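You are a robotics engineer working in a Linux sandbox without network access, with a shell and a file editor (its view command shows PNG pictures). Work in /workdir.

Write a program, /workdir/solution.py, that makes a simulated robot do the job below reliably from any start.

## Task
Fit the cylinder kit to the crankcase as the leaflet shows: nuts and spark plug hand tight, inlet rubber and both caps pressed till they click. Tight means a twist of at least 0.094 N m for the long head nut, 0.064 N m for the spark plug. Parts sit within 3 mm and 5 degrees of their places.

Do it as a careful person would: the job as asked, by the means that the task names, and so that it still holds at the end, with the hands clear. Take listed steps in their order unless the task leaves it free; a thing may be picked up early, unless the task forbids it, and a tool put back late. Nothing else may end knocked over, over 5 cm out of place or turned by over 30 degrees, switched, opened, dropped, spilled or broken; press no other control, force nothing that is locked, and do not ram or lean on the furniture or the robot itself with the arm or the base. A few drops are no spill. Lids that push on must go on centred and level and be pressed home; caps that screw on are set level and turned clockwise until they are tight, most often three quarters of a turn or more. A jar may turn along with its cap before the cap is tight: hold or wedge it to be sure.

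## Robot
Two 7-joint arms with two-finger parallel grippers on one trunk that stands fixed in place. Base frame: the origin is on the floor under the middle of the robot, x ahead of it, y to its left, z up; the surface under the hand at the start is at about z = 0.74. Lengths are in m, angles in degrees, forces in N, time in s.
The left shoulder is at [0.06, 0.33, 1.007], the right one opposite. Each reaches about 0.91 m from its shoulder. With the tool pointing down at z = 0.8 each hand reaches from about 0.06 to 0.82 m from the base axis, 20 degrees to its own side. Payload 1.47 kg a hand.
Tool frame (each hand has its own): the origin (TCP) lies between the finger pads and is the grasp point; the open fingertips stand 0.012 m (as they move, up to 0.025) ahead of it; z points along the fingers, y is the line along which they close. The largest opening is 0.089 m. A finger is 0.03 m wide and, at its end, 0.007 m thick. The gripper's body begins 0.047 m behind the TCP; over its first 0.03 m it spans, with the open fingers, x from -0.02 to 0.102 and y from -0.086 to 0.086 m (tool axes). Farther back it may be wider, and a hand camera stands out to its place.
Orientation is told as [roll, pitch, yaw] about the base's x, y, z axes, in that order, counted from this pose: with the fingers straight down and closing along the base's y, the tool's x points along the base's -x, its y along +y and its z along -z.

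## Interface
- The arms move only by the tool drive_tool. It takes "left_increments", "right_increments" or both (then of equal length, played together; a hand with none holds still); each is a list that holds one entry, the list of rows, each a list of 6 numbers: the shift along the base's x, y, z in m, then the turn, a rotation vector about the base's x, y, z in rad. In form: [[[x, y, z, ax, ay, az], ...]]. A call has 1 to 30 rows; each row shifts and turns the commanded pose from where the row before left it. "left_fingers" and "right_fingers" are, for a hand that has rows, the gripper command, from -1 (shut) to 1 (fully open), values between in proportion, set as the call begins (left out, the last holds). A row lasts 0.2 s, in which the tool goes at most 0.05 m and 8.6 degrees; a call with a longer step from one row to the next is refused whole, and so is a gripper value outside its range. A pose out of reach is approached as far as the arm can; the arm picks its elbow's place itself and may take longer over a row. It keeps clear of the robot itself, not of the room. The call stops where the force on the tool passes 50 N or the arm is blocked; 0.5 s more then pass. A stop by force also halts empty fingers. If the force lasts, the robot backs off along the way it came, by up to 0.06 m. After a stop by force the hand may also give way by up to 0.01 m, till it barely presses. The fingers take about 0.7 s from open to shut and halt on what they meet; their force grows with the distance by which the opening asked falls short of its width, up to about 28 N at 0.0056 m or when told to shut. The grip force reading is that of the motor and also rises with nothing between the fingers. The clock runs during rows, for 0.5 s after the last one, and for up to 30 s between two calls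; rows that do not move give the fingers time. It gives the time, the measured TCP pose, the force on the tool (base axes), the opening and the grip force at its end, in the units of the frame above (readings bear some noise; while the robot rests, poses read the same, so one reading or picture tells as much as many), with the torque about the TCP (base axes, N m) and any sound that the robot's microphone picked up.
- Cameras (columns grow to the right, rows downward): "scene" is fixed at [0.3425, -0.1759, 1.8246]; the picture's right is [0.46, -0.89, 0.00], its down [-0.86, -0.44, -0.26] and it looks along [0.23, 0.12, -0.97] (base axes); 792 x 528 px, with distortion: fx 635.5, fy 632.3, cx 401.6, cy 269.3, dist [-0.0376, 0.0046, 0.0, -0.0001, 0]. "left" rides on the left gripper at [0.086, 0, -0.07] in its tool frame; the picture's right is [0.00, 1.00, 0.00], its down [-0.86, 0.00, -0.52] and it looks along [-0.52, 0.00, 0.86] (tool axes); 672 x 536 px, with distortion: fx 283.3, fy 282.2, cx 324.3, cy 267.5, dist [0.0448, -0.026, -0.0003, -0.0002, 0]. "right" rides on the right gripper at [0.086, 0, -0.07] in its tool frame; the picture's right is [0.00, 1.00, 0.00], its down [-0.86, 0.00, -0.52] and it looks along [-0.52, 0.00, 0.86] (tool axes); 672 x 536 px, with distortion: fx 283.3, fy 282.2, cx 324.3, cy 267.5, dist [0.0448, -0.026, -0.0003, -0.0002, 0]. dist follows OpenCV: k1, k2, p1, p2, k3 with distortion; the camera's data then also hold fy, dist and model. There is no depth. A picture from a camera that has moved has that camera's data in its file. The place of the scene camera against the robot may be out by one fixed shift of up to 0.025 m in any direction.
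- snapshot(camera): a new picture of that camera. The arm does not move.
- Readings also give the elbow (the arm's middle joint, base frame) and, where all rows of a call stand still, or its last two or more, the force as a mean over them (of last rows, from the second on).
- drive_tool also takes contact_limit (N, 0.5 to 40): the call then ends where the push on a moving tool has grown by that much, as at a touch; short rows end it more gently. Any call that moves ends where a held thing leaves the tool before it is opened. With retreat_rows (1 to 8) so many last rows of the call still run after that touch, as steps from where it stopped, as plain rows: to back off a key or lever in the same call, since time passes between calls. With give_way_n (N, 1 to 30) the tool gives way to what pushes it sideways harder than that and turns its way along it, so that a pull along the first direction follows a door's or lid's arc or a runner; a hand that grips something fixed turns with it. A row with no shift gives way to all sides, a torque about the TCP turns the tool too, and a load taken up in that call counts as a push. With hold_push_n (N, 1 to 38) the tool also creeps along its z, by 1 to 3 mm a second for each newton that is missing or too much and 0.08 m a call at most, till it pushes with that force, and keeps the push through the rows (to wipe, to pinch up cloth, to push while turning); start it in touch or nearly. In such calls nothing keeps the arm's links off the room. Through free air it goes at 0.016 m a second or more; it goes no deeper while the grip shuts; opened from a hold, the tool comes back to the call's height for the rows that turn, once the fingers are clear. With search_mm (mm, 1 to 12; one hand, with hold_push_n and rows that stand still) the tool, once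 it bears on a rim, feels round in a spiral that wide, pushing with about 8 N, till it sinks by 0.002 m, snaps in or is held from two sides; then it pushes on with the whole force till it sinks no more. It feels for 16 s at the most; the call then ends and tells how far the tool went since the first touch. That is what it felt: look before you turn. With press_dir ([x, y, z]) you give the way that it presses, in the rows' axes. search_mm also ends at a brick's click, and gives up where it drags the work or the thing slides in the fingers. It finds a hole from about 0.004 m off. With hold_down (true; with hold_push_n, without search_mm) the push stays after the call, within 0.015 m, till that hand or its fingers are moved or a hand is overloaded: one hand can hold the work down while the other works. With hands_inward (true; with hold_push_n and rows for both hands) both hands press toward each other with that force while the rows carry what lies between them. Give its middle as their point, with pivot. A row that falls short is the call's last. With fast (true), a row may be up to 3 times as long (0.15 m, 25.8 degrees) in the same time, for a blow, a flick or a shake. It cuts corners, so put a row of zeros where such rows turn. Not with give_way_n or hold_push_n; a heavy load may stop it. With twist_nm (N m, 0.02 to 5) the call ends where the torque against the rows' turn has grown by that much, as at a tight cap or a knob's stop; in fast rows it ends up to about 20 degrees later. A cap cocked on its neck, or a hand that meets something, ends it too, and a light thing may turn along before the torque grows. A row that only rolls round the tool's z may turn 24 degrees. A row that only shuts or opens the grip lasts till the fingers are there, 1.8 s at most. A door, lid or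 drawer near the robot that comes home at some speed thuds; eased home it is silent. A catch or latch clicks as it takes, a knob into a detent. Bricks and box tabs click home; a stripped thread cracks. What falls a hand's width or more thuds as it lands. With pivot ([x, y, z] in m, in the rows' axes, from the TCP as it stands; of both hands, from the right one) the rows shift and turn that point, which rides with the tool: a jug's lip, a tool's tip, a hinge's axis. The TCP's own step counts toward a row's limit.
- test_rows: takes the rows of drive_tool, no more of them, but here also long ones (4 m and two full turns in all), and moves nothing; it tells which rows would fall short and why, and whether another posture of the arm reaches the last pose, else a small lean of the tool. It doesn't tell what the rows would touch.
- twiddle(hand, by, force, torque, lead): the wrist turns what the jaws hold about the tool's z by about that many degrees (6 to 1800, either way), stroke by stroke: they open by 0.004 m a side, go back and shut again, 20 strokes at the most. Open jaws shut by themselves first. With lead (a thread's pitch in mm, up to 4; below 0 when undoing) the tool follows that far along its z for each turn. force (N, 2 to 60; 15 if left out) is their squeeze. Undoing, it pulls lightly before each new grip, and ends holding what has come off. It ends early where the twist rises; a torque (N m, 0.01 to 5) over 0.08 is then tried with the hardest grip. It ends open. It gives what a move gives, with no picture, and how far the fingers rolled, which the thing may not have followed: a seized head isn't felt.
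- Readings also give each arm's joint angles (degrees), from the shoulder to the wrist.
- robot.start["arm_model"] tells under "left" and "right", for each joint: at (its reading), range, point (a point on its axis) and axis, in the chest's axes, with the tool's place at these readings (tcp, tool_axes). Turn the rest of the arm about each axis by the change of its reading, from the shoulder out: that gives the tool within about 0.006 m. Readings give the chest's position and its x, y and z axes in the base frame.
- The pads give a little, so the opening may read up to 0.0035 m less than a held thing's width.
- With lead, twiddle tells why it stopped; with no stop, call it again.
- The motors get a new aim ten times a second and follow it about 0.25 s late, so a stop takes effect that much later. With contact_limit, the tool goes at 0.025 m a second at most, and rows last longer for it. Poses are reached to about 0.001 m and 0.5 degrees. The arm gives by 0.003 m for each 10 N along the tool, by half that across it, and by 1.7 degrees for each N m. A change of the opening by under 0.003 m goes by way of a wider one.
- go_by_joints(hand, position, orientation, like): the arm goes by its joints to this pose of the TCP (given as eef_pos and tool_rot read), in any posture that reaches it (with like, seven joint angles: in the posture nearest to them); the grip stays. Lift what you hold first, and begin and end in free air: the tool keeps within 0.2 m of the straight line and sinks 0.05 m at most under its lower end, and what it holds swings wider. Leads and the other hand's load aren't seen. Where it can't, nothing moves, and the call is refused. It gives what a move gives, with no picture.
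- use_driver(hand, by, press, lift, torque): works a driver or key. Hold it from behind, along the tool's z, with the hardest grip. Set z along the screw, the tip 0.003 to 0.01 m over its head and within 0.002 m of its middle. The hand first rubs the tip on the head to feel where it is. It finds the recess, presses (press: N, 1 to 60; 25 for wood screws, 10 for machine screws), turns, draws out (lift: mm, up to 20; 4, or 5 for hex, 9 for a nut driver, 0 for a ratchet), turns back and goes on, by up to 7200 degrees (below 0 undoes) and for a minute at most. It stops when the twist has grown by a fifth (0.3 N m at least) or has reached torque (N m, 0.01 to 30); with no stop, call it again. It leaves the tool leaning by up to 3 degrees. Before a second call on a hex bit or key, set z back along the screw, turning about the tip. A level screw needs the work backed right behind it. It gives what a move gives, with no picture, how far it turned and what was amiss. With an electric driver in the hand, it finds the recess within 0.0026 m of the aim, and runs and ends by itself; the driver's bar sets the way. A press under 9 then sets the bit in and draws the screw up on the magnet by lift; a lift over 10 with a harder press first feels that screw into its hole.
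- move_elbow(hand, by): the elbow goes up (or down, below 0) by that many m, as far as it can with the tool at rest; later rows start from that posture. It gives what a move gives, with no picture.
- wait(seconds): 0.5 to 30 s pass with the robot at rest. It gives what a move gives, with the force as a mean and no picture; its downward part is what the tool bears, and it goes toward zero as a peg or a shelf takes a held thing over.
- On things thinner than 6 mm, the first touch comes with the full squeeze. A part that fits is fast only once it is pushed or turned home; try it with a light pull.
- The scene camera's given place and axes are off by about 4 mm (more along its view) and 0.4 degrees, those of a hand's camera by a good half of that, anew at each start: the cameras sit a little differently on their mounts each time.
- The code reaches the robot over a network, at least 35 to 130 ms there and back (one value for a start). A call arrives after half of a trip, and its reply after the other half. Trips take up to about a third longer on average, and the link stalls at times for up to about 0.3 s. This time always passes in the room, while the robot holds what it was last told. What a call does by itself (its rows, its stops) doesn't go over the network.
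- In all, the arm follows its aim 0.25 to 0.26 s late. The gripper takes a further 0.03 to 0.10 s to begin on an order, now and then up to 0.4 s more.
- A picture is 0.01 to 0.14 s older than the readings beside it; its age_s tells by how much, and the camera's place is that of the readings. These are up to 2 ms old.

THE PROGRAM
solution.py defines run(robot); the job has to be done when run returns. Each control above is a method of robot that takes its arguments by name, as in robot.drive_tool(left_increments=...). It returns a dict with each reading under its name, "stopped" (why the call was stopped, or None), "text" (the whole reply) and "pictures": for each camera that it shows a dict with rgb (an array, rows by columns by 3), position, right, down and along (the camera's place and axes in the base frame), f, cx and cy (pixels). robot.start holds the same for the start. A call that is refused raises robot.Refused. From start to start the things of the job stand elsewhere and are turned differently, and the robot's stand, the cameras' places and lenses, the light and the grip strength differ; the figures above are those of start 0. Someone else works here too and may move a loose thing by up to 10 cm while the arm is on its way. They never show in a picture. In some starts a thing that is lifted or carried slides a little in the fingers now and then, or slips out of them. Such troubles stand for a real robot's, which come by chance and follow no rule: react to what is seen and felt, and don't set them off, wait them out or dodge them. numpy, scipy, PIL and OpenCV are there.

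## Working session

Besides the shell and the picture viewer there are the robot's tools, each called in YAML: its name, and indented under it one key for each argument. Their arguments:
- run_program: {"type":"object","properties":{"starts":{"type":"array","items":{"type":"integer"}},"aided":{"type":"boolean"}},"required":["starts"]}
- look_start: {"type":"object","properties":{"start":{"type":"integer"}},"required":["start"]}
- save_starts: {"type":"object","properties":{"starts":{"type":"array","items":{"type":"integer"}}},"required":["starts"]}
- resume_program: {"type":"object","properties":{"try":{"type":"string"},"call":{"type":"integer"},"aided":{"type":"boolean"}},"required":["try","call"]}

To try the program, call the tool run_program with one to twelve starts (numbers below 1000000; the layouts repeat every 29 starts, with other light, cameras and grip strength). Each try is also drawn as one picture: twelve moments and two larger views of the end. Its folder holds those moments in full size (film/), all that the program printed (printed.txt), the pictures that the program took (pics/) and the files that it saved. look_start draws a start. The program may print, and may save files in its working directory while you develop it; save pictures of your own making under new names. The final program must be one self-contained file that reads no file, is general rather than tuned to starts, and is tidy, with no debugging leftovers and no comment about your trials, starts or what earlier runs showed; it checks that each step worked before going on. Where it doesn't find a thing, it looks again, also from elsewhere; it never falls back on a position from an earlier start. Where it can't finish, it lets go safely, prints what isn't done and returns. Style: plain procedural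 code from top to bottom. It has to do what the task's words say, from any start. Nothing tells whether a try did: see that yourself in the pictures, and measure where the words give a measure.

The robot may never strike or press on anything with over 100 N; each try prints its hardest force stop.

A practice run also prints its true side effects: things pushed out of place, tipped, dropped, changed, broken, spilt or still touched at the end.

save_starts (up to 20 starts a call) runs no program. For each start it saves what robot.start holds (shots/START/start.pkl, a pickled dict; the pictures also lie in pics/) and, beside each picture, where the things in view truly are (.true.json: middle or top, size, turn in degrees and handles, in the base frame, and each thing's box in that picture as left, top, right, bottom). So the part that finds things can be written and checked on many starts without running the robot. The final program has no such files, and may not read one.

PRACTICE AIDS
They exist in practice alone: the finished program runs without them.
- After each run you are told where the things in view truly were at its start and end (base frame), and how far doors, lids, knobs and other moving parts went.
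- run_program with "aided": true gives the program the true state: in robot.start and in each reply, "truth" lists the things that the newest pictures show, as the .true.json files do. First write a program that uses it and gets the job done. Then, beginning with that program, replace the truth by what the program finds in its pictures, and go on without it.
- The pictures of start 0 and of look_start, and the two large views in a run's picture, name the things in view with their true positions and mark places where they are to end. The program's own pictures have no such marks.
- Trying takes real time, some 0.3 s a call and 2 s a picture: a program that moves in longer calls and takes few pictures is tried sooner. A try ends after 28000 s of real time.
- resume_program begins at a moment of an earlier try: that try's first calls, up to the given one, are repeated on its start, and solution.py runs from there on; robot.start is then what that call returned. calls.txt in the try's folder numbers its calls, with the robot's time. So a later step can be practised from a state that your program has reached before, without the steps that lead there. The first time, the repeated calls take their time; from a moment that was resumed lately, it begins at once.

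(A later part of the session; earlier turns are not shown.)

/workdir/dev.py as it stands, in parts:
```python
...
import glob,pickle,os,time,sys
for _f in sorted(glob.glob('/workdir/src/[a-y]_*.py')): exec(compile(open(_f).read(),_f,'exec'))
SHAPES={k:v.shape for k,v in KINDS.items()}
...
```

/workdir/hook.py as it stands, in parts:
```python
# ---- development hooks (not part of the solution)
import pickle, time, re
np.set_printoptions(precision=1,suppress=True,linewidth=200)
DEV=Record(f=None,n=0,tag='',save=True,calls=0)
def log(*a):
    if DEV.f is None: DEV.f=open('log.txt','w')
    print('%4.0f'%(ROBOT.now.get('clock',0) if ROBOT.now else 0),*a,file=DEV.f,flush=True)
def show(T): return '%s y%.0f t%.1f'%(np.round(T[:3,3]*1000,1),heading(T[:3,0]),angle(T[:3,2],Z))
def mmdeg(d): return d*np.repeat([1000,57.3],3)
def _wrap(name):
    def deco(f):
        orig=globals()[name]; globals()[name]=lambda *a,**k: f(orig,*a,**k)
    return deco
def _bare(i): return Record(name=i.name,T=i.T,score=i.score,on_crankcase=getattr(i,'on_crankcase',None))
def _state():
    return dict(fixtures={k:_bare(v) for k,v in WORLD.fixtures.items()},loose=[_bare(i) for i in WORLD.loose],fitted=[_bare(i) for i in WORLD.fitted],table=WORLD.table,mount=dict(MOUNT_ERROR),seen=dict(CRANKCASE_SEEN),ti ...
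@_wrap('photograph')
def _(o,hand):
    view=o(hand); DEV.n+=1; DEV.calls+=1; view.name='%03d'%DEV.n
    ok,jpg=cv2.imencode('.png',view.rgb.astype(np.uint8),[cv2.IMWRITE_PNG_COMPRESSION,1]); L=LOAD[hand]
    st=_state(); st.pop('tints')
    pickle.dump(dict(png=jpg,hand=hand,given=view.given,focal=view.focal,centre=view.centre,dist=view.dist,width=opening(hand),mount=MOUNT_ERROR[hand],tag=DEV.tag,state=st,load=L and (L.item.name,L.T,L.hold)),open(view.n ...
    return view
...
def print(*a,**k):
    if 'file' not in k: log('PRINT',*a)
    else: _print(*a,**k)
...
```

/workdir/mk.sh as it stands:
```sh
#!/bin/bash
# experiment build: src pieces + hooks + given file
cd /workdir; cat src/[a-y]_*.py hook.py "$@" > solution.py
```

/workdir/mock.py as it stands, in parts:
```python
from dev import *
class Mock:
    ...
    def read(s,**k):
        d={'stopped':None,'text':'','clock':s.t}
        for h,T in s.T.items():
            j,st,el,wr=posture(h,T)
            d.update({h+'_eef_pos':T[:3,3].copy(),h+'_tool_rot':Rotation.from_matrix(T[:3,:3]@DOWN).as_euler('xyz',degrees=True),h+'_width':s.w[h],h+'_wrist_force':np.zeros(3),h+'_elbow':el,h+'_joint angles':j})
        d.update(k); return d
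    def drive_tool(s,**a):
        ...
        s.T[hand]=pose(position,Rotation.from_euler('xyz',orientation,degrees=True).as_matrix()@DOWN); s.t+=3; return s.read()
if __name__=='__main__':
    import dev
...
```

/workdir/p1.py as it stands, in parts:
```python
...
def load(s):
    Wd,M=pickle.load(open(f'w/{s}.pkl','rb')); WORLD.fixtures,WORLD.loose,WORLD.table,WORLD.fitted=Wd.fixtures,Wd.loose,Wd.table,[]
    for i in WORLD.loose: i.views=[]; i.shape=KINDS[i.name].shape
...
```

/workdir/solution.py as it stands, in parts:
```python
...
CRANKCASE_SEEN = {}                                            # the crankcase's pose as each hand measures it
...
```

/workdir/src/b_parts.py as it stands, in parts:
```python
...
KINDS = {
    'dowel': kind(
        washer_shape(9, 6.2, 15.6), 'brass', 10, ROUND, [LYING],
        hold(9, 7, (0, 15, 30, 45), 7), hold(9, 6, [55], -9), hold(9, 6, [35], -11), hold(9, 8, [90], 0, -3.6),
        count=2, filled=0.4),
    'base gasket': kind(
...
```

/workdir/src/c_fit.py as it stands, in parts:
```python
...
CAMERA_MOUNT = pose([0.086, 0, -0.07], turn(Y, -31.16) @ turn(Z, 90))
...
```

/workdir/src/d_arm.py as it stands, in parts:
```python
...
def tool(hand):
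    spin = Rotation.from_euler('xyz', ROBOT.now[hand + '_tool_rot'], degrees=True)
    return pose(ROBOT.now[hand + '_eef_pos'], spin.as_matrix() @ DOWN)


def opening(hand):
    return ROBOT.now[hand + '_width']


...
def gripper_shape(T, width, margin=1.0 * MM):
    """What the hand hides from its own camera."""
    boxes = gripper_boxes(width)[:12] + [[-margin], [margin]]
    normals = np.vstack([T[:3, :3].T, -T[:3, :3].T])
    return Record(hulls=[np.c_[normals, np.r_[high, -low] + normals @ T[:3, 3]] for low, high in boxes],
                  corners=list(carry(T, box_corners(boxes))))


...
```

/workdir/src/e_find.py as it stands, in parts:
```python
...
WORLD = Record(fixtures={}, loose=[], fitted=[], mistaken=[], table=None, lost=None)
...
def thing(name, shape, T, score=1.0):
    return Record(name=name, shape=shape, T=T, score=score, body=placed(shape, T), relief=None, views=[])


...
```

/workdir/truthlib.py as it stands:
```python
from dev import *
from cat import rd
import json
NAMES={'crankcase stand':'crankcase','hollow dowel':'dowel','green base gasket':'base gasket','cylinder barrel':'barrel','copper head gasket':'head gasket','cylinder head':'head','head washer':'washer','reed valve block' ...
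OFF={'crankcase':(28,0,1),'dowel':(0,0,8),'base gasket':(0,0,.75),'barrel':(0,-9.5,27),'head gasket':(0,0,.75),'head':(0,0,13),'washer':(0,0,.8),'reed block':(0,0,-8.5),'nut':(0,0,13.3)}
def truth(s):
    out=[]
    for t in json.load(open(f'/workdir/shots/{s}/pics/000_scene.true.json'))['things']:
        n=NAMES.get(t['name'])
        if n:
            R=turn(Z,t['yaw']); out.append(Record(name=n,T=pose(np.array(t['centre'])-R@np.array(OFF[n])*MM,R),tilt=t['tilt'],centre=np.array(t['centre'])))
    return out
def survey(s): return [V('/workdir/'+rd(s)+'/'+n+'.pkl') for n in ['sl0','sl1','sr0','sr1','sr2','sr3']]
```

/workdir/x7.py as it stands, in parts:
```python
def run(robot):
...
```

```bash
cd /workdir && cat > smoke.py <<'EOF'
# logic smoke test with a kinematic mock and faked perception
import sys,os,pickle,numpy as np
os.makedirs('/tmp/smoke',exist_ok=True); os.chdir('/tmp/smoke')
import glob
G={'__name__':'sol'}
for f in sorted(glob.glob('/workdir/src/[a-y]_*.py')): exec(compile(open(f).read(),f,'exec'),G)
src=open('/workdir/mock.py').read().split("if __name__")[0].replace('from dev import *','')
exec(src,G)
exec('''
import pickle
Mock.twiddle=lambda s,**a: s.read(stopped='the twist at the wrist rose to the torque asked for')
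def photograph(hand):
    T=tool(hand)
    return Record(hand=hand,rgb=np.zeros((536,672,3),np.float32),given=T@CAMERA_MOUNT,focal=np.array([283.,283]),centre=np.array([330.,268]),dist=np.zeros(5),gripper=gripper_shape(T,opening(hand)),free=np.ones((536,672)))
def prepare(v): return v
def fit(shape,T,*a,**k): return Record(T=T,score=.8,evidence=1)
def colour_share(*a): return 1
def candidate(*a): return None
def holding(h): return True
def survey():
    Wd,M=pickle.load(open(f'/workdir/w/{START}.pkl','rb')); WORLD.fixtures,WORLD.table,WORLD.fitted=Wd.fixtures,Wd.table,[]
    WORLD.loose=[thing(i.name,KINDS[i.name].shape,i.T,i.score) for i in Wd.loose]
    CRANKCASE_SEEN.update(left=WORLD.fixtures['crankcase'].T,right=WORLD.fixtures['crankcase'].T)
''',G)
exec(compile(open('/workdir/hook.py').read().replace("pickle.dump(dict(png","0 and pickle.dump(dict(png"),'hook','exec'),G)
for s in sys.argv[1:]:
    G['START']=int(s); m=G['Mock'](); G['run'](m); print(s,'sim time',m.t,'calls',G['DEV'].calls,'pics',G['DEV'].n)
EOF
export OMP_NUM_THREADS=1 OPENBLAS_NUM_THREADS=1; time python3 smoke.py 41; head -50 /tmp/smoke/log.txt; grep -c . /tmp/smoke/log.txt; grep -E "PRINT|travel" /tmp/smoke/log.txt
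```

```text
41 sim time 902.6000000000381 calls 634 pics 107
   9 survey crank 0.73 leafl 0.88 left  0.50 right 0.63 | cap 74 cap 71 rubb 61 bloc 53 barr 53 head 49 wash 70 wash 60 wash 58 wash 58 gask 57 gask 51 dowe 64 nut 51 nut 48 dowe 42 nut 30 nut 27 plug 53 | missing [] | L-R [0. 0. 0. 0.]
   9 == 0 dowel call 4
  18   look l #2 was 0.64 now 0.80 [490.7 292.5 748.9] y2 t0.0 moved [ 0.1 -0.1  0. ] 
  18   plan l hold 0 cost 1.7 tilt 0>0 rise 24
  28   take #3 still 0.80 w 2.5 shift [0. 0. 0.] off [0. 0. 0.]
  34   load #4 slid [0. 0. 0. 0.] w 2.5
  34   seat guide [0. 0.] crankcase here [0. 0.] 0.80
  40    lower 8  [ 0.  -0.  93.6] F [0. 0. 0.]
  45    lower 50  [ 0.  -0.  43.8] F [0. 0. 0.]
  50    lower 20  [ 0.  -0.  23.8] F [0. 0. 0.]
  52   sight #5 n1 0.80 [0. 0. 0.] tilt 0.0 ok
  52 == 1 dowel call 33
  64   look l #7 was 0.42 now 0.80 [436.4 407.8 739.4] y-0 t0.0 moved [-0.4  0.1  0. ] 
  64   plan l hold 0 cost 1.7 tilt 0>0 rise 24
  74   take #8 still 0.80 w 2.5 shift [0. 0. 0.] off [0. 0. 0.]
  80   load #9 slid [-0. -0.  0.  0.] w 2.5
  80   seat guide [0. 0.] crankcase here [0. 0.] 0.80
  86    lower 8  [ 0.   0.  93.6] F [0. 0. 0.]
  91    lower 50  [ 0.   0.  43.8] F [0. 0. 0.]
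  96    lower 20  [ 0.   0.  23.8] F [0. 0. 0.]
  99   sight #10 n1 0.80 [0. 0. 0.] tilt 0.0 ok
  99 == 2 base gasket call 63
 103   look l #12 was 0.51 now 0.80 [534.2 243.  757.9] y-1 t0.0 moved [ 0. -0.  0.] 
 103   plan l hold 0 cost 1.8 tilt 0>0 rise 32
 113   take #13 still 0.80 w 54.5 shift [0. 0. 0.] off [ 0. -0.  0.]
 119   load #14 slid [-0.  0.  0.  0.] w 54.5
 119   seat guide [0. 0.] crankcase here [0. 0.] 0.80
 125    lower 8  [ 0.   0.  87.6] F [0. 0. 0.]
 129    lower 36  [ 0.  0. 52.] F [0. 0. 0.]
 134    lower 20  [ 0.  0. 32.] F [0. 0. 0.]
 137   sight #15 n1 0.80 [0. 0. 0.] tilt 0.0 ok
 137 == 3 barrel call 89
 144   look l #17 was 0.53 now 0.80 [664.9 247.  764.3] y-91 t0.0 moved [0.2 0.1 0. ] 
 144   plan l hold 0 cost 0.6 tilt 0>0 rise 0
 154   take #18 still 0.80 w 77.3 shift [0. 0. 0.] off [0. 0. 0.]
 160   load #19 slid [-0.  0. -0.  0.] w 77.3
 160   seat guide [0. 0.] crankcase here [0. 0.] 0.80
 167    lower 8  [ 0.  -0.  85.8] F [0. 0. 0.]
 173    lower 66  [ 0. -0. 20.] F [0. 0. 0.]
 178    lower 22  [ 0. -0. -2.] F [0. 0. 0.]
 181   sight #20 n1 0.80 [0. 0. 0.] tilt 0.0 ok
 181 == 4 head gasket call 117
 189   look l #22 was 0.57 now 0.80 [586.9 355.4 757. ] y-1 t0.0 moved [-0.  0.  0.] 
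 189   plan l hold 0 cost 0.0 tilt 0>0 rise 2
 199   take #23 still 0.80 w 48.5 shift [0. 0. 0.] off [0. 0. 0.]
 205   load #24 slid [-0. -0.  0.  0.] w 48.5
 205   seat guide [-0.  0.] crankcase here [0. 0.] 0.80
 211    lower 8  [ 0.   0.  19.6] F [0. 0. 0.]
 216    lower 17  [0.  0.  2.4] F [0. 0. 0.]
 218   sight #25 n1 0.80 [0. 0. 0.] tilt 0.0 ok
194
real	0m34.757s
user	0m33.893s
sys	0m0.776s
```

```bash
cd /workdir && ./mk.sh
```

```text
(no output)
```

run_program:
  starts: [38,40,41,31]

```text
start 38: the simulator could not run this start; take another

start 40: the simulator could not run this start; take another

start 41: the simulator could not run this start; take another

start 31: the simulator could not run this start; take another
```

```bash
cd /workdir; ls -d runs/02[2-9]*; ls runs/022* | head; df -h /workdir /tmp | cat; free -m; python3 -c "import ast;ast.parse(open('solution.py').read())"; wc solution.py
```

```text
runs/022_start31
runs/022_start38
runs/022_start40
runs/022_start41
runs/022_start31:
001.pkl
002.pkl
003.pkl
004.pkl
005.pkl
006.pkl
007.pkl
008.pkl
009.pkl
Filesystem      Size  Used Avail Use% Mounted on
/dev/vda        252G  2.7G   79G   4% /
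/dev/vda        252G  2.7G   79G   4% /
               total        used        free      shared  buff/cache   available
Mem:            3984         349        3487          13         369        3634
Swap:              0           0           0
 1671 10289 81278 solution.py
```

```bash
cd /workdir && for s in 31 38 40 41; do echo "--- $s"; ls runs/022_start$s | tr '\n' ' ' | cut -c1-400; echo; cat runs/022_start$s/log.txt; tail -5 runs/022_start$s/printed.txt; tail -3 runs/022_start$s/calls.txt | cut -c1-200; done; ls -la --time-style=full-iso runs/022_start31 | tail -30 | cut -c24-
```

```text
--- 31
001.pkl 002.pkl 003.pkl 004.pkl 005.pkl 006.pkl 007.pkl 008.pkl 009.pkl 010.pkl 011.pkl 012.pkl 013.pkl 014.pkl 015.pkl 016.pkl log.txt pics printed.txt solution.py state00.pk 

  83 survey crank 0.70 leafl 0.85 left  0.57 right 0.58 | cap 82 cap 63 rubb 52 bloc 30 barr 54 head 51 wash 65 gask 62 gask 60 wash 59 wash 56 wash 45 nut 55 nut 52 nut 47 dowe 44 dowe 40 nut 39 plug 53 | missing [] | L-R [-0.  -0.   0.4 -0. ]
  83 == 0 dowel call 59
--- 38
001.pkl 002.pkl 003.pkl 004.pkl 005.pkl 006.pkl 007.pkl 008.pkl 009.pkl 010.pkl 011.pkl 012.pkl 013.pkl 014.pkl 015.pkl 016.pkl log.txt pics printed.txt solution.py state00.pk 

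  83 survey crank 0.72 leafl 0.79 left  0.49 right 0.61 | cap 74 cap 56 bloc 57 rubb 53 barr 63 head 52 wash 79 wash 75 wash 68 wash 64 gask 63 gask 61 dowe 61 dowe 52 nut 48 nut 42 nut 39 nut 27 plug 46 | missing [] | L-R [ 0.1  0.1 -0.2 -0. ]
  83 == 0 dowel call 59
--- 40
001.pkl 002.pkl 003.pkl 004.pkl 005.pkl 006.pkl 007.pkl 008.pkl 009.pkl 010.pkl 011.pkl 012.pkl 013.pkl 014.pkl 015.pkl 016.pkl log.txt pics printed.txt solution.py state00.pk 

  86 survey crank 0.74 leafl 0.80 left  0.56 right 0.64 | cap 58 cap 34 bloc 71 rubb 55 barr 66 head 56 wash 73 gask 72 wash 71 gask 68 wash 56 wash 51 dowe 54 nut 53 dowe 53 nut 45 nut 36 nut 35 plug 46 | missing [] | L-R [ 0.  -0.1 -0.1  0.1]
  86 == 0 dowel call 59
--- 41
001.pkl 002.pkl 003.pkl 004.pkl 005.pkl 006.pkl 007.pkl 008.pkl 009.pkl 010.pkl 011.pkl 012.pkl 013.pkl 014.pkl 015.pkl 016.pkl log.txt pics printed.txt solution.py state00.pk 

  84 survey crank 0.73 leafl 0.88 left  0.51 right 0.63 | cap 77 cap 70 rubb 61 bloc 51 barr 54 head 50 wash 72 wash 59 wash 57 gask 57 wash 51 gask 49 dowe 61 nut 49 nut 45 dowe 40 nut 31 nut 30 plug 52 | missing [] | L-R [-0.1 -0.1  0.3 -0.1]
  84 == 0 dowel call 59

nt   4096 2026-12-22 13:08:57.395021067 +0000 .
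nt   4096 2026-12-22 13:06:51.410890740 +0000 ..
nt   4096 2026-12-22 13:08:58.353564783 +0000 .link
nt 466135 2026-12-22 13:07:03.171268118 +0000 001.pkl
nt 466455 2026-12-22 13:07:05.212830828 +0000 002.pkl
nt 465225 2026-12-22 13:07:08.278799951 +0000 003.pkl
nt 449631 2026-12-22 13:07:10.191048199 +0000 004.pkl
nt 451510 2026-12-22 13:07:14.032066556 +0000 005.pkl
nt 475997 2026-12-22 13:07:16.460037133 +0000 006.pkl
nt 467247 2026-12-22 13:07:19.129789083 +0000 007.pkl
nt 437058 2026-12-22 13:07:21.104059695 +0000 008.pkl
nt 513531 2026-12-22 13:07:28.242672671 +0000 009.pkl
nt 474565 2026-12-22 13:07:31.731808946 +0000 010.pkl
nt 510442 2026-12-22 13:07:37.163945882 +0000 011.pkl
nt 502795 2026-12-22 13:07:40.067419898 +0000 012.pkl
nt 459635 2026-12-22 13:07:46.568735518 +0000 013.pkl
nt 460581 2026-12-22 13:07:51.549135291 +0000 014.pkl
nt 454308 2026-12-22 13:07:55.976889438 +0000 015.pkl
nt 463763 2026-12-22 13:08:08.777021663 +0000 016.pkl
nt    269 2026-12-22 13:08:57.395021067 +0000 log.txt
nt   4096 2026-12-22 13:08:08.732672231 +0000 pics
nt      0 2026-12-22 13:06:51.747932798 +0000 printed.txt
nt  81278 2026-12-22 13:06:51.416816481 +0000 solution.py
nt 165880 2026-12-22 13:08:57.395382768 +0000 state00.pktail: cannot open 'runs/022_start31/calls.txt' for reading: No such file or directory
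tail: cannot open 'runs/022_start38/calls.txt' for reading: No such file or directory
tail: cannot open 'runs/022_start40/calls.txt' for reading: No such file or directory
tail: cannot open 'runs/022_start41/calls.txt' for reading: No such file or directory
```

```bash
cd /workdir && export OMP_NUM_THREADS=1 OPENBLAS_NUM_THREADS=1; /usr/bin/time -v python3 f2.py 38 2>&1 | grep -E "Maximum res|Elapsed|leaf"; /usr/bin/time -v python3 p1.py 38 2>&1 | grep -E "Maximum res|Elapsed"; python3 - <<'EOF'
import resource,subprocess
for c in (['python3','f2.py','38'],):
    subprocess.run(c); print(resource.getrusage(resource.RUSAGE_CHILDREN).ru_maxrss/1024,'MB')
EOF
```

```text
38 19s leaf 0.79 dowe:62,52 gask:62 barr:65 gask:62 head:52 wash:79,75,68,64 nut:48,42,39,27 plug:46 cap:74 bloc:57 rubb: MISSING cap:56
554.99609375 MB
```

```bash
cd /workdir && cat > solution.py <<'EOF'
import time
def run(robot):
    f = open('log.txt', 'w')
    for gap in (10, 20, 35, 50):
        t = time.time()
        while time.time() - t < gap:
            pass
        r = robot.drive_tool(left_increments=[[[0, 0, 0.002, 0, 0, 0]]])
        print(gap, round(time.time() - t, 1), r['clock'], file=f, flush=True)
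EOF
```

```text
(no output)
```

run_program:
  starts: [38]

```text
start 38: the program ran to its end; ended at 93 s after 4 calls; force stops 0; side effects: none; picture: runs/023_start38/film.png
truly, at the start (base frame, m): crankcase stand middle [0.508, 0.149, 0.833], turned 37.0 degrees; hollow dowel middle [0.751, 0.479, 0.748], turned 46.0 degrees; hollow dowel middle [0.364, 0.215, 0.748], turned -142.0 degrees; green base gasket middle [0.368, 0.36, 0.758], turned -90.0 degrees; cylinder barrel middle [0.535, 0.357, 0.791], turned -175.0 degrees; copper head gasket middle [0.418, 0.474, 0.758], turned -90.0 degrees; cylinder head middle [0.47, -0.063, 0.766], turned -113.0 degrees; head washer middle [0.345, -0.01, 0.758], turned -90.0 degrees; head washer middle [0.345, -0.052, 0.758], turned -90.0 degrees; head washer middle [0.345, -0.094, 0.758], turned -90.0 degrees; head washer middle [0.345, -0.136, 0.758], turned -90.0 degrees; reed valve block middle [0.403, 0.567, 0.756], turned -102.0 degrees; long head nut middle [0.628, 0.007, 0.753], turned 36.0 degrees; long head nut middle [0.377, -0.249, 0.753], turned 137.0 degrees; long head nut middle [0.361, 0.172, 0.753], turned 80.0 degrees; long head nut middle [0.657, -0.147, 0.753], turned 96.0 degrees
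truly, at the end (base frame, m): crankcase stand middle [0.508, 0.149, 0.833], turned 37.0 degrees; hollow dowel middle [0.751, 0.479, 0.748], turned 46.0 degrees; hollow dowel middle [0.364, 0.215, 0.748], turned -142.0 degrees; green base gasket middle [0.368, 0.36, 0.758], turned -90.0 degrees; cylinder barrel middle [0.535, 0.357, 0.791], turned -175.0 degrees; copper head gasket middle [0.418, 0.474, 0.758], turned -90.0 degrees; cylinder head middle [0.47, -0.063, 0.766], turned -113.0 degrees; head washer middle [0.345, -0.01, 0.758], turned -90.0 degrees; head washer middle [0.345, -0.052, 0.758], turned -90.0 degrees; head washer middle [0.345, -0.094, 0.758], turned -90.0 degrees; head washer middle [0.345, -0.136, 0.758], turned -90.0 degrees; reed valve block middle [0.403, 0.567, 0.756], turned -102.0 degrees; long head nut middle [0.628, 0.007, 0.753], turned 36.0 degrees; long head nut middle [0.377, -0.249, 0.753], turned 137.0 degrees; long head nut middle [0.361, 0.172, 0.753], turned 80.0 degrees; long head nut middle [0.657, -0.147, 0.753], turned 96.0 degrees
```

```bash
cd /workdir; cat runs/023_start38/log.txt
```

```text
10 13.9 10.5
20 29.0 31.1
35 47.9 61.9
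50 63.9 92.7
```

```bash
cd /workdir && python3 - <<'EOF'
s=open('hook.py').read()
s=s.replace("""    DEV.calls+=1
    try: return o(control,**a)""","""    DEV.calls+=1; open('last.txt','w').write('%s %d %s %s'%(time.ctime(),DEV.calls,control,a))
    try: return o(control,**a)""")
open('hook.py','w').write(s)
EOF
./mk.sh
```

```text
(no output)
```

run_program:
  starts: [38,40,41,31]

```text
start 38: the program ran to its end; ended at 1589 s after 616 calls; force stops 0; side effects: none; picture: runs/024_start38/film.png
truly, at the start (base frame, m): crankcase stand middle [0.508, 0.149, 0.833], turned 37.0 degrees; hollow dowel middle [0.751, 0.479, 0.748], turned 46.0 degrees; hollow dowel middle [0.364, 0.215, 0.748], turned -142.0 degrees; green base gasket middle [0.368, 0.36, 0.758], turned -90.0 degrees; cylinder barrel middle [0.535, 0.357, 0.791], turned -175.0 degrees; copper head gasket middle [0.418, 0.474, 0.758], turned -90.0 degrees; cylinder head middle [0.47, -0.063, 0.766], turned -113.0 degrees; head washer middle [0.345, -0.01, 0.758], turned -90.0 degrees; head washer middle [0.345, -0.052, 0.758], turned -90.0 degrees; head washer middle [0.345, -0.094, 0.758], turned -90.0 degrees; head washer middle [0.345, -0.136, 0.758], turned -90.0 degrees; reed valve block middle [0.403, 0.567, 0.756], turned -102.0 degrees; long head nut middle [0.628, 0.007, 0.753], turned 36.0 degrees; long head nut middle [0.377, -0.249, 0.753], turned 137.0 degrees; long head nut middle [0.361, 0.172, 0.753], turned 80.0 degrees; long head nut middle [0.657, -0.147, 0.753], turned 96.0 degrees
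truly, at the end (base frame, m): crankcase stand middle [0.508, 0.149, 0.833], turned 37.0 degrees; green base gasket middle [0.486, 0.132, 0.833], turned -143.0 degrees; cylinder barrel middle [0.491, 0.125, 0.861], turned 37.0 degrees; cylinder head middle [0.486, 0.132, 0.914], turned -143.0 degrees; reed valve block middle [0.552, 0.181, 0.808], turned 37.0 degrees; long head nut middle [0.49, 0.164, 0.931], turned 173.0 degrees; long head nut middle [0.518, 0.128, 0.931], turned -64.0 degrees; long head nut middle [0.481, 0.1, 0.931], turned -129.0 degrees; long head nut middle [0.454, 0.137, 0.931], turned -107.0 degrees; spark plug middle [0.486, 0.132, 0.948], turned -58.0 degrees; red plug cap middle [0.486, 0.132, 0.976], turned 113.0 degrees; inlet rubber middle [0.551, 0.181, 0.838], turned -143.0 degrees; yellow dust cap middle [0.551, 0.181, 0.855], turned 161.0 degrees; cylinder parts board middle [0.452, 0.412, 0.757], turned -90.0 degrees

start 40: the program ran to its end; ended at 503 s after 284 calls; force stops 0; side effects: none; picture: runs/024_start40/film.png
truly, at the start (base frame, m): crankcase stand middle [0.563, 0.012, 0.833], turned -90.0 degrees; hollow dowel middle [0.442, 0.04, 0.748], turned -51.0 degrees; hollow dowel middle [0.799, 0.317, 0.748], turned -79.0 degrees; green base gasket middle [0.46, 0.207, 0.758], turned -89.0 degrees; cylinder barrel middle [0.656, 0.194, 0.791], turned -124.0 degrees; copper head gasket middle [0.507, 0.322, 0.758], turned -89.0 degrees; cylinder head middle [0.568, -0.157, 0.766], turned -105.0 degrees; head washer middle [0.445, -0.16, 0.758], turned -90.0 degrees; head washer middle [0.445, -0.202, 0.758], turned -90.0 degrees; head washer middle [0.445, -0.244, 0.758], turned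 -90.0 degrees; head washer middle [0.445, -0.286, 0.758], turned -90.0 degrees; reed valve block middle [0.532, 0.194, 0.765], turned -98.0 degrees; long head nut middle [0.378, -0.31, 0.753], turned -51.0 degrees; long head nut middle [0.456, -0.428, 0.753], turned 83.0 degrees; long head nut middle [0.404, 0.0, 0.753], turned -62.0 degrees; long head nut middle [0.378, -0.276, 0.753], turned -66.0 degrees
truly, at the end (base frame, m): crankcase stand middle [0.563, 0.012, 0.833], turned -90.0 degrees; cylinder barrel middle [0.554, 0.04, 0.861], turned -90.0 degrees; cylinder head middle [0.564, 0.041, 0.915], turned -90.0 degrees; head washer middle [0.586, 0.017, 0.917], turned -179.0 degrees; head washer middle [0.445, -0.202, 0.758], turned -90.0 degrees; head washer middle [0.445, -0.244, 0.758], turned -90.0 degrees; head washer middle [0.445, -0.286, 0.758], turned -90.0 degrees; reed valve block middle [0.532, 0.194, 0.765], turned -98.0 degrees; long head nut middle [0.378, -0.31, 0.753], turned -51.0 degrees; long head nut middle [0.456, -0.428, 0.753], turned 83.0 degrees; long head nut middle [0.404, 0.0, 0.753], turned -62.0 degrees; long head nut middle [0.378, -0.276, 0.753], turned -66.0 degrees; spark plug middle [0.461, -0.032, 0.772], turned -112.0 degrees; red plug cap middle [0.724, -0.256, 0.751], turned 91.0 degrees; inlet rubber middle [0.557, 0.427, 0.76], turned 88.0 degrees; yellow dust cap middle [0.437, -0.089, 0.746], turned -135.0 degrees

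start 41: the program crashed; ended at 250 s after 141 calls; force stops 0; side effects: none; picture: runs/024_start41/film.png
truly, at the start (base frame, m): crankcase stand middle [0.532, 0.004, 0.833], turned -167.0 degrees; hollow dowel middle [0.491, 0.292, 0.757], turned -57.0 degrees; hollow dowel middle [0.437, 0.407, 0.748], turned 31.0 degrees; green base gasket middle [0.534, 0.242, 0.758], turned -91.0 degrees; cylinder barrel middle [0.655, 0.247, 0.791], turned -91.0 degrees; copper head gasket middle [0.587, 0.355, 0.758], turned -91.0 degrees; cylinder head middle [0.762, -0.353, 0.759], turned 114.0 degrees; head washer middle [0.495, -0.16, 0.758], turned -90.0 degrees; head washer middle [0.495, -0.202, 0.758], turned -90.0 degrees; head washer middle [0.495, -0.244, 0.758], turned -90.0 degrees; head washer middle [0.495, -0.286, 0.758], turned -90.0 degrees; reed valve block middle [0.43, 0.336, 0.756], turned -180.0 degrees; long head nut middle [0.498, -0.37, 0.746], turned 180.0 degrees; long head nut middle [0.717, -0.188, 0.762], turned 108.0 degrees; long head nut middle [0.423, -0.249, 0.753], turned 167.0 degrees; long head nut middle [0.441, -0.336, 0.746], turned -142.0 degrees
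truly, at the end (base frame, m): crankcase stand middle [0.532, 0.004, 0.833], turned -167.0 degrees; hollow dowel middle [0.542, -0.016, 0.834], turned -19.0 degrees; hollow dowel middle [0.576, 0.038, 0.834], turned 26.0 degrees; green base gasket middle [0.559, 0.011, 0.833], turned -76.0 degrees; cylinder barrel middle [0.655, 0.247, 0.791], turned -91.0 degrees; copper head gasket middle [0.587, 0.355, 0.758], turned -91.0 degrees; cylinder head middle [0.762, -0.353, 0.759], turned 114.0 degrees; head washer middle [0.495, -0.16, 0.758], turned -90.0 degrees; head washer middle [0.495, -0.202, 0.758], turned -90.0 degrees; head washer middle [0.495, -0.244, 0.758], turned -90.0 degrees; head washer middle [0.495, -0.286, 0.758], turned -90.0 degrees; reed valve block middle [0.43, 0.336, 0.756], turned -180.0 degrees; long head nut middle [0.498, -0.37, 0.746], turned 180.0 degrees; long head nut middle [0.717, -0.188, 0.762], turned 108.0 degrees; long head nut middle [0.423, -0.249, 0.753], turned 167.0 degrees; long head nut middle [0.441, -0.336, 0.746], turned -142.0 degrees
Traceback (most recent call last):
  File "solution.py", line 1569, in run
    fit_part(step)
    ~~~~~~~~^^^^^^
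  File "solution.py", line 1586, in <lambda>
    orig=globals()[name]; globals()[name]=lambda *a,**k: f(orig,*a,**k)
                                                         ~^^^^^^^^^^^^^
  File "solution.py", line 1621, in _
    k=[i for i,s in enumerate(STEPS) if s is step][0]; log('==',k,step.name,'call',DEV.calls); pickle.dump(_state(),open('state%02d.pk'%k,'wb')); o(step)
                                                                                                                                                  ~^^^^^^
  File "solution.py", line 1555, in fit_part
    if advance(step, tried):
       ~~~~~~~^^^^^^^^^^^^^
  File "solution.py", line 1535, in advance
    search(step.name)
    ~~~~~~^^^^^^^^^^^
  File "solution.py", line 1586, in <lambda>
    orig=globals()[name]; globals()[name]=lambda *a,**k: f(orig,*a,**k)
                                                         ~^^^^^^^^^^^^^
  File "solution.py", line 1618, in _
    n=DEV.n; o(name); log('  search',name,'views',n+1,DEV.n,'missing',[n for n in KINDS if missing(n)])
             ~^^^^^^
  File "solution.py", line 1118, in search
    find_parts(close_views(hand, point, 60, 0.28) + close_views(hand, point, 300, 0.28))
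    ~~~~~~~~~~^^^^^^^^^^^^^^^^^^^^^^^^^^^^^^^^^^^^^^^^^^^^^^^^^^^^^^^^^^^^^^^^^^^^^^^^^^
  File "solution.py", line 856, in find_parts
    for point in seeds(name, views, masks, missing(name) + (7 if KINDS[name].size < 0.03 else 3))])
                 ~~~~~^^^^^^^^^^^^^^^^^^^^^^^^^^^^^^^^^^^^^^^^^^^^^^^^^^^^^^^^^^^^^^^^^^^^^^^^^^^
  File "solution.py", line 793, in seeds
    plan = np.max([ground_plan(views, kind.colour, TABLE + 5 * MM + share * height, masks) for share in (0.25, 0.7)], 0)
                   ~~~~~~~~~~~^^^^^^^^^^^^^^^^^^^^^^^^^^^^^^^^^^^^^^^^^^^^^^^^^^^^^^^^^^^^
  File "solution.py", line 633, in ground_plan
    return total[..., 0] / (total[..., 1] + 0.15)
           ~~~~~^^^^^^^^
TypeError: 'int' object is not subscriptable

start 31: the program ran to its end; ended at 1696 s after 683 calls; force stops 0; side effects: none; picture: runs/024_start31/film.png
truly, at the start (base frame, m): crankcase stand middle [0.471, 0.125, 0.833], turned -102.0 degrees; hollow dowel middle [0.404, 0.436, 0.748], turned 95.0 degrees; hollow dowel middle [0.51, 0.508, 0.748], turned -61.0 degrees; green base gasket middle [0.468, 0.31, 0.758], turned -90.0 degrees; cylinder barrel middle [0.68, 0.386, 0.791], turned -83.0 degrees; copper head gasket middle [0.518, 0.424, 0.758], turned -90.0 degrees; cylinder head middle [0.478, -0.258, 0.761], turned -164.0 degrees; head washer middle [0.423, -0.064, 0.758], turned -90.0 degrees; head washer middle [0.423, -0.106, 0.758], turned -90.0 degrees; head washer middle [0.424, -0.148, 0.758], turned -90.0 degrees; head washer middle [0.424, -0.19, 0.758], turned -90.0 degrees; reed valve block middle [0.724, 0.479, 0.756], turned 140.0 degrees; long head nut middle [0.462, -0.007, 0.753], turned -90.0 degrees; long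 head nut middle [0.523, -0.173, 0.762], turned -18.0 degrees; long head nut middle [0.505, -0.034, 0.762], turned 138.0 degrees; long head nut middle [0.663, 0.135, 0.753], turned -13.0 degrees
truly, at the end (base frame, m): crankcase stand middle [0.471, 0.125, 0.833], turned -102.0 degrees; green base gasket middle [0.477, 0.153, 0.833], turned -12.0 degrees; cylinder barrel middle [0.468, 0.154, 0.861], turned -102.0 degrees; cylinder head middle [0.477, 0.153, 0.914], turned 78.0 degrees; reed valve block middle [0.46, 0.072, 0.808], turned -102.0 degrees; long head nut middle [0.495, 0.126, 0.931], turned 57.0 degrees; long head nut middle [0.459, 0.18, 0.931], turned 142.0 degrees; long head nut middle [0.504, 0.171, 0.931], turned -45.0 degrees; long head nut middle [0.45, 0.135, 0.931], turned 114.0 degrees; spark plug middle [0.477, 0.153, 0.948], turned 137.0 degrees; red plug cap middle [0.477, 0.153, 0.976], turned 47.0 degrees; inlet rubber middle [0.461, 0.072, 0.838], turned 79.0 degrees; yellow dust cap middle [0.461, 0.072, 0.855], turned -163.0 degrees; cylinder parts board middle [0.553, 0.362, 0.757], turned -90.0 degrees
```

```bash
cd /workdir; cat runs/024_start38/log.txt | cut -c1-170
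```

```text
  84 survey crank 0.72 leafl 0.80 left  0.50 right 0.60 | cap 73 cap 59 bloc 58 rubb 53 barr 62 head 52 wash 81 wash 76 wash 69 wash 69 gask 65 gask 61 dowe 60 dowe 50 nu
  84 == 0 dowel call 59
 124   look l #18 was 0.60 now 0.65 [364.1 215.  740.1] y-0 t0.0 moved [-0.2 -0.2  0.3] 
 124   plan l hold 1 cost 1.7 tilt 0>0 rise 24
 135   take #19 still 0.65 w 8.8 shift [-0.  -0.1  0.3] off [-0.5  0.4  0.1]
 140   load #20 slid [-0.3  0.  -0.2 -1. ] w 8.8
 140   seat guide [0. 0.] crankcase here [-0.1 -0.1] 0.77
 147    lower 8 STOP [-0.1  0.2 94.1] F [-0.5 -0.7 -0.5]
 171    feel [-0.4 -1.  21.7] F [-0.5 -1.6  5.9] 
 175   sight #21 n1 0.41 [-0.1  0.   0.1] tilt 0.0 ok
 175 == 1 dowel call 86
 186   look l #23 was 0.50 now 0.58 [751.6 478.9 739.9] y-0 t0.0 moved [0.4 0.2 0.3] 
 186   plan l hold 0 cost 2.1 tilt 0>0 rise 24
 196   take #24 still 0.58 w 8.7 shift [ 0.1 -0.2  0.4] off [-0.1  0.1 -0. ]
 202   load #25 slid [-0.6  0.  -0.1 -2.3] w 8.7
 202   seat guide [0. 0.] crankcase here [-0.1 -0.1] 0.73
 208    lower 8 STOP [-0.2  0.3 94.3] F [ 0.3 -1.3 -0.5]
 221    feel [ 0.4  0.2 42.9] F [-1.1 -2.3  0.9] 
 225    lower 19  [ 0.1  0.2 23.1] F [-0.7 -2.7  1.2]
 228   sight #26 n1 0.00 [ 0.  -0.   3.1] tilt 0.3 NOT SEATED
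 228   sight #26 n1 0.00 [ 0.  -0.   3.1] tilt 0.3 NOT SEATED
 228 == 2 base gasket call 116
 235   look l #28 was 0.65 now 0.75 [367.9 360.  757. ] y-0 t0.0 moved [ 0.1 -0.1 -0.1] 
 235   plan l hold 0 cost 1.2 tilt 0>0 rise 32
 246   take #29 still 0.72 w 60.9 shift [0. 0. 0.] off [ 0.  -0.3  0.2]
 252   load #30 slid [-0.2  0.1 -0.4  0.2] w 60.9
 252   seat guide [0. 0.] crankcase here [ 0.1 -0. ] 0.73
 259    lower 8  [-0.3  0.1 88.4] F [ 0.  0. -1.]
 262    lower 36  [-0.6 -0.8 52.5] F [-0.7  0.  -0.3]
 267    lower 20  [ 0.2 -0.6 32.8] F [ 0.2  0.  -0.5]
 270   sight #31 n1 0.67 [-0.6  0.5 -0.1] tilt 0.4 ok
 270 == 3 barrel call 144
 277   look l #33 was 0.62 now 0.71 [535.8 347.9 764. ] y-175 t0.0 moved [-0.3  0.1  0.7] 
 277   plan l hold 0 cost 0.6 tilt 0>0 rise 0
 290   take #34 still 0.68 w 83.8 shift [ 0.2  0.  -0.2] off [ 0.  -0.3 -0.1]
 296   load #35 slid [-0.   0.1 -0.1 -0.1] w 83.8
 296   seat guide [0. 0.] crankcase here [0.1 0. ] 0.61
 303    lower 8  [-0.8 -0.1 85.6] F [-0.3  0.5 -4.4]
 309    lower 66  [-0.7 -0.4 19.7] F [-0.1  0.4 -5.2]
 311    lower 22 STOP [-0.4 -0.5 15.2] F [-0.3  0.  -6. ]
 316    feel [-0.   0.9  0.5] F [ 2.  -0.7 -4.4] it sank and bears again, or is held from two sides; the comm
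 318    lower 3  [-0.3  0.7  0.4] F [ 0.6 -3.7 -1.1]
 322   sight #36 n1 0.76 [-0.4  0.5  0.6] tilt 0.2 ok
 322 == 4 head gasket call 175
 332   look l #38 was 0.61 now 0.77 [417.  474.4 756.7] y1 t0.0 moved [-0.8  0.5  0.1] 
 332   plan l hold 0 cost 0.1 tilt 0>0 rise 3
 343   take #39 still 0.71 w 54.8 shift [-0.  -0.  -0.3] off [ 1.   0.5 -0.4]
 348   load #40 slid [ 0.1  0.2 -1.7  0.2] w 54.8
 348   seat guide [-0.3  0.2] crankcase here [-0.   0.1] 0.67
 355    lower 9  [ 0.2  0.2 19.3] F [-0.7 -0.2  0.1]
 359    lower 16  [0.4 0.6 3.9] F [ 0.8 -0.5  0.8]
 362   sight #41 n1 0.58 [-0.4  0.7  0.3] tilt 1.2 ok
 362 == 5 head call 204
 369   look l #43 was 0.52 now 0.53 [471.1 -63.2 753. ] y67 t5.5 moved [ 0.1 -0.4  0.1] 
 369   plan l hold 0 cost 0.7 tilt 5>0 rise 0
 380   take #44 still 0.60 w 25.7 shift [ 0.1  0.1 -0.1] off [-0.3  0.4 -0.1]
 385   load #45 slid [ 0.1  0.2 -0.4 -0.3] w 25.7
 385   seat guide [0. 0.] crankcase here [0.4 0.1] 0.67
 391    lower 7  [-0.1  0.8 18.2] F [ 0.5 -0.2 -4.1]
 396    lower 20  [0.3 0.  0.1] F [-0.4  0.4  0.2]
 399   sight #46 n1 0.53 [0.3 0.  0.3] tilt 0.0 ok
 399 == 6 washer call 232
 408   look l #48 was 0.81 now 0.84 [344.8 -94.  757.2] y3 t0.0 moved [-0.  -0.   0.4] 
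 408   plan l hold 0 cost 2.3 tilt 30>30 rise 8
 420   take #49 still 0.45 w 14.7 shift [ 0.1 -0.1  0.3] off [-0.  -0.  -0.2]
 425   load #50 slid [-0.1  0.  -0.1 -0.2] w 14.7
 425   seat guide [0. 0.] crankcase here [-0.1  0. ] 0.15
 431    lower 3  [0.1 0.1 9. ] F [ 0.9 -0.2 -0.7]
 432    lower 1  [-0.1  0.3  8.2] F [-1.3  0.1  1.4]
 434   sight #51 n1 0.11 [-0.1  0.   1.1] tilt 0.4 NOT SEATED
 434   sight #51 n1 0.11 [-0.1  0.   1.1] tilt 0.4 NOT SEATED
 434 == 7 washer call 261
 444   look l #53 was 0.69 now 0.80 [ 345.1 -136.4  758.1] y0 t0.0 moved [ 0.3 -0.3  1.3] 
 444   plan l hold 0 cost 2.3 tilt 30>30 rise 8
 458   take #54 still 0.57 w 14.8 shift [-0.2  0.4 -0.8] off [-0.7  0.1  0.1]
 465   load #55 slid [-0.2  0.  -0.3 -0.1] w 14.8
 465   seat guide [0. 0.] crankcase here [-0.1 -0.3] 0.24
 471    lower 3  [0.3 0.1 8.4] F [-0.1 -0.3  0.5]
 474   sight #56 n1 0.09 [ 0.  -0.1  0.2] tilt 0.1 NOT SEATED
 474   sight #56 n1 0.09 [ 0.  -0.1  0.2] tilt 0.1 NOT SEATED
 474 == 8 washer call 289
 481   look l #58 was 0.76 now 0.76 [344.8 -10.  757.4] y0 t0.0 moved [ 0.1 -0.1  0.6] 
 481   plan l hold 0 cost 2.3 tilt 30>30 rise 8
 492   take #59 still 0.66 w 14.5 shift [-0.1  0.1 -0.4] off [ 0.5 -0.5  0. ]
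 497   load #60 slid [ 0.1  0.   0.1 -0.1] w 14.5
 497   seat guide [0. 0.] crankcase here [-0.2 -0.7] 0.57
 503    lower 3  [-0.  -0.3  8.9] F [0.4 0.1 0. ]
 506   sight #61 n1 0.10 [-0.   0.  -0.2] tilt 0.2 NOT SEATED
 506   sight #61 n1 0.10 [-0.   0.  -0.2] tilt 0.2 NOT SEATED
 506 == 9 washer call 315
 514   look l #63 was 0.69 now 0.79 [344.7 -52.  757.3] y1 t0.0 moved [-0.  -0.1  0.6] 
 514   plan l hold 0 cost 2.3 tilt 30>30 rise 8
 526   take #64 still 0.47 w 14.8 shift [ 0.   0.  -0.1] off [0.5 0.6 0.1]
 532   load #65 slid [-0.1  0.  -0.  -0.6] w 14.8
 532   seat guide [0. 0.] crankcase here [-0.2 -0.4] 0.20
 537    lower 4  [-0.7 -0.4  8.5] F [ 0.5  0.6 -0.5]
 540   sight #66 n1 0.23 [-0.  0.  0.] tilt 0.1 ok
 540   sight #66 n1 0.23 [-0.  0.  0.] tilt 0.1 ok
 540 == 10 nut call 341
 546   look l #68 was 0.46 now 0.49 [628.4   7.7 740.9] y6 t0.0 moved [ 0.6 -0.1  1.3] 
 546   plan l hold 0 cost 0.0 tilt 0>0 rise 0
 561   take #69 still 0.43 w 13.1 shift [-0.5 -0.2 -0.8] off [-0.3  0.4 -0.1]
 566   load #70 slid [ 0.1  0.1 -0.4  0.8] w 13.1
 566   seat guide [0. 0.] crankcase here [-0.   0.2] 0.65
 572    lower 5 STOP [-0.2  0.1  6.6] F [0.6 0.4 0.2]
 632    twiddle 1050.0 7  z 128.4
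 705    twiddle 1031.0 8 the twist at the wrist rose to the torque asked for z 125.2
 708   sight #71 n1 0.44 [0.  0.  0.1] tilt 0.6 ok
 708 == 11 nut call 369
 720   look l #73 was 0.26 now 0.50 [361.1 171.6 739.4] y-11 t0.0 moved [ 0.2 -0.1 -0.3] 
 720   plan l hold 0 cost 0.0 tilt 0>0 rise 0
 737   take #74 still 0.54 w 13.2 shift [-0.1  0.2  0.2] off [ 0.7  0.1 -0.2]
 743   load #75 slid [-1.   0.   3.5 -1.7] w 13.0
 743   seat guide [0. 0.] crankcase here [ 0.2 -0.1] 0.67
 748    lower 4  [-0.2  0.2  5.5] F [-0.4 -0.6 -0.4]
 807    twiddle 1060.0 7  z 129.7
 882    twiddle 1031.0 8 the twist at the wrist rose to the torque asked for z 127.0
 884   sight #76 n1 0.45 [ 0.2  0.  -0.2] tilt 0.6 ok
 884 == 12 nut call 401
 892   look l #78 was 0.40 now 0.40 [ 377.3 -249.4  739.9] y51 t0.0 moved [-0.2 -0.2  0.4] 
 892   plan l hold 0 cost 0.0 tilt 0>0 rise 0
 907   take #79 still 0.39 w 13.1 shift [-0.1  0.1 -0.1] off [-0.2  0.6  0.3]
 911   load #80 slid [ 0.1  0.1 -1.3  0.9] w 13.1
 911   seat guide [0. 0.] crankcase here [ 0.  -0.3] 0.61
 917    lower 5 STOP [ 0.2 -0.   6.7] F [ 0.7  0.1 -0.5]
 977    twiddle 1050.0 7  z 128.6
1051    twiddle 1042.0 8 the twist at the wrist rose to the torque asked for z 124.8
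1054   sight #81 n1 0.43 [-0.1  0.  -0. ] tilt 0.4 ok
1054 == 13 nut call 430
1066   look r #83 was 0.47 now 0.45 [ 656.8 -146.8  739.4] y0 t0.0 moved [-0.4  0.1  0.2] 
1066   plan r hold 0 cost 0.0 tilt 0>0 rise 0
1077   take #84 still 0.54 w 13.3 shift [0.  0.  0.1] off [-1.   0.  -0.2]
1083   load #85 slid [ 0.3  0.  -0.5  1.5] w 13.3
1083   seat guide [0. 0.] crankcase here [ 0.2 -0.1] 0.82
1088    lower 4 STOP [-0.2 -0.4  6.1] F [ 0.3  0.  -0.4]
1147    twiddle 1070.0 7  z 128.0
1220    twiddle 1022.0 8 the twist at the wrist rose to the torque asked for z 125.1
1223   sight #86 n1 0.42 [ 0.   0.2 -1.1] tilt 3.0 ok
1223 == 14 spark plug call 462
1231   look r #88 was 0.45 now 0.48 [ 556.8 -254.   740.1] y4 t0.0 moved [-0.3 -0.  -0.3] 
1231   plan r hold 2 cost 0.0 tilt 0>0 rise 0
1243   take #89 still 0.49 w 12.2 shift [-0.   0.  -0.1] off [ 0.  -0.2  0.3]
1249   load #90 slid [-0.2 -0.  -0.4 -0.3] w 12.2
1249   seat guide [ 0.1 -0. ] crankcase here [-0.1 -0.5] 0.80
1255    lower 5  [-0.1 -0.1  8.4] F [ 0.3  0.1 -0.9]
1315    twiddle 1070.0 7  z 147.8
1374    twiddle 720.0 7  z 145.4
1394    twiddle 16.0 2 the twist at the wrist rose to the torque asked for z 145.1
1397   sight #91 n1 0.44 [-0.3 -0.1  1.2] tilt 1.2 ok
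1397 == 15 plug cap call 492
1410   look l #93 was 0.73 now 0.73 [ 393.  -165.3  749.5] y-1 t0.0 moved [ 0.3 -0.1  0.2] 
1410   plan l hold 0 cost 0.0 tilt 0>0 rise 0
1427   take #94 still 0.66 w 20.3 shift [ 0.   0.2 -0.3] off [ 0.   1.  -0.1]
1435   load #95 slid [-0.2  0.1  0.1  0.1] w 20.3
1435   seat guide [-0.  -0.1] crankcase here [0.3 0.2] 0.73
1442    lower 8  [ 0.2 -0.2 23.9] F [ 0.5  0.5 -0.3]
1443    lower 4  [ 0.3  0.3 18.5] F [-0.1  0.1  0.4]
1448    lower 21  [ 0.6 -0.1  0.8] F [-1.5  1.2  5.8]
1450    ! drive_tool ['heard: snap'] 
1450    lower 6  [ 0.4  0.4 -0.7] F [-3.4  3.5 11.4]
1454   sight #96 n1 0.66 [-0.2  0.3 -0.8] tilt 0.2 ok
1454 == 16 reed block call 524
1465   look l #98 was 0.58 now 0.73 [403.  567.  764.2] y78 t0.0 moved [-0.1  0.6 -0.9] 
1465   plan l hold 2 cost 0.9 tilt 15>15 rise 3
1476   take #99 still 0.71 w 38.0 shift [-0.   0.1  0. ] off [ 0.4  0.4 -0.1]
1484   load #100 slid [-0.1  0.1 -0.3  0.3] w 38.0
1484   seat guide [0. 0.] crankcase here [0.3 0.3] 0.67
1489    lower 8 STOP [-0.7 -0.3 24.8] F [-0.1  0.   0.7]
1495    feel [ 0.3 -0.3  2.3] F [-0.5 -0.5  0.1] it sank and bears again, or is held from two sides; the comm
1498   sight #101 n1 0.81 [ 0.2 -0.6  0.1] tilt 0.7 ok
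1498 == 17 inlet rubber call 553
1506   look l #103 was 0.53 now 0.54 [620.3 408.9 745.8] y97 t0.0 moved [-0.4  0.2 -1.5] 
1506   plan l hold 12 cost 0.7 tilt 15>15 rise 0
1521   take #104 still 0.58 w 29.0 shift [0.6 0.2 0.8] off [-0.4  0.4 -0. ]
1528   load #105 slid [-1.2  0.1  0.7 -0.4] w 29.0
1528   seat guide [0. 0.] crankcase here [0.8 0.2] 0.67
1534    lower 8  [ 0.2 -0.8  1.1] F [-1.9  0.5  2.9]
1535    ! drive_tool ['heard: snap'] 
1535    lower 3  [-0.4 -0.5 -0. ] F [-3.5  0.9  6.3]
1539   sight #106 n1 0.46 [-0.1 -0.5  0.1] tilt 0.2 ok
1539 == 18 inlet cap call 582
1549   look l #108 was 0.59 now 0.75 [253.4 -89.6 740.4] y-1 t0.0 moved [-0.3 -0.4 -0.4] 
1549   plan l hold 0 cost 1.2 tilt 0>0 rise 0
1560   take #109 still 0.68 w 34.7 shift [-0.   0.1 -0.1] off [ 0.4  0.2 -0. ]
1568   load #110 slid [-0.6  0.1  0.7 -3.1] w 34.7
1568   seat guide [0. 0.] crankcase here [ 0.1 -0. ] 0.55
1574    lower 8  [ 0.2 -0.   3. ] F [-1.3  0.4  0.6]
1576    lower 5  [ 0.4 -0.4  0.8] F [-0.7 -0.7  3.5]
1578    ! drive_tool ['heard: snap'] 
1578    lower 6  [ 0.3 -0.2 -1.6] F [-5.   1.4 10.2]
1582   sight #111 n1 0.62 [ 0.3 -0.1  0.3] tilt 1.2 ok
```

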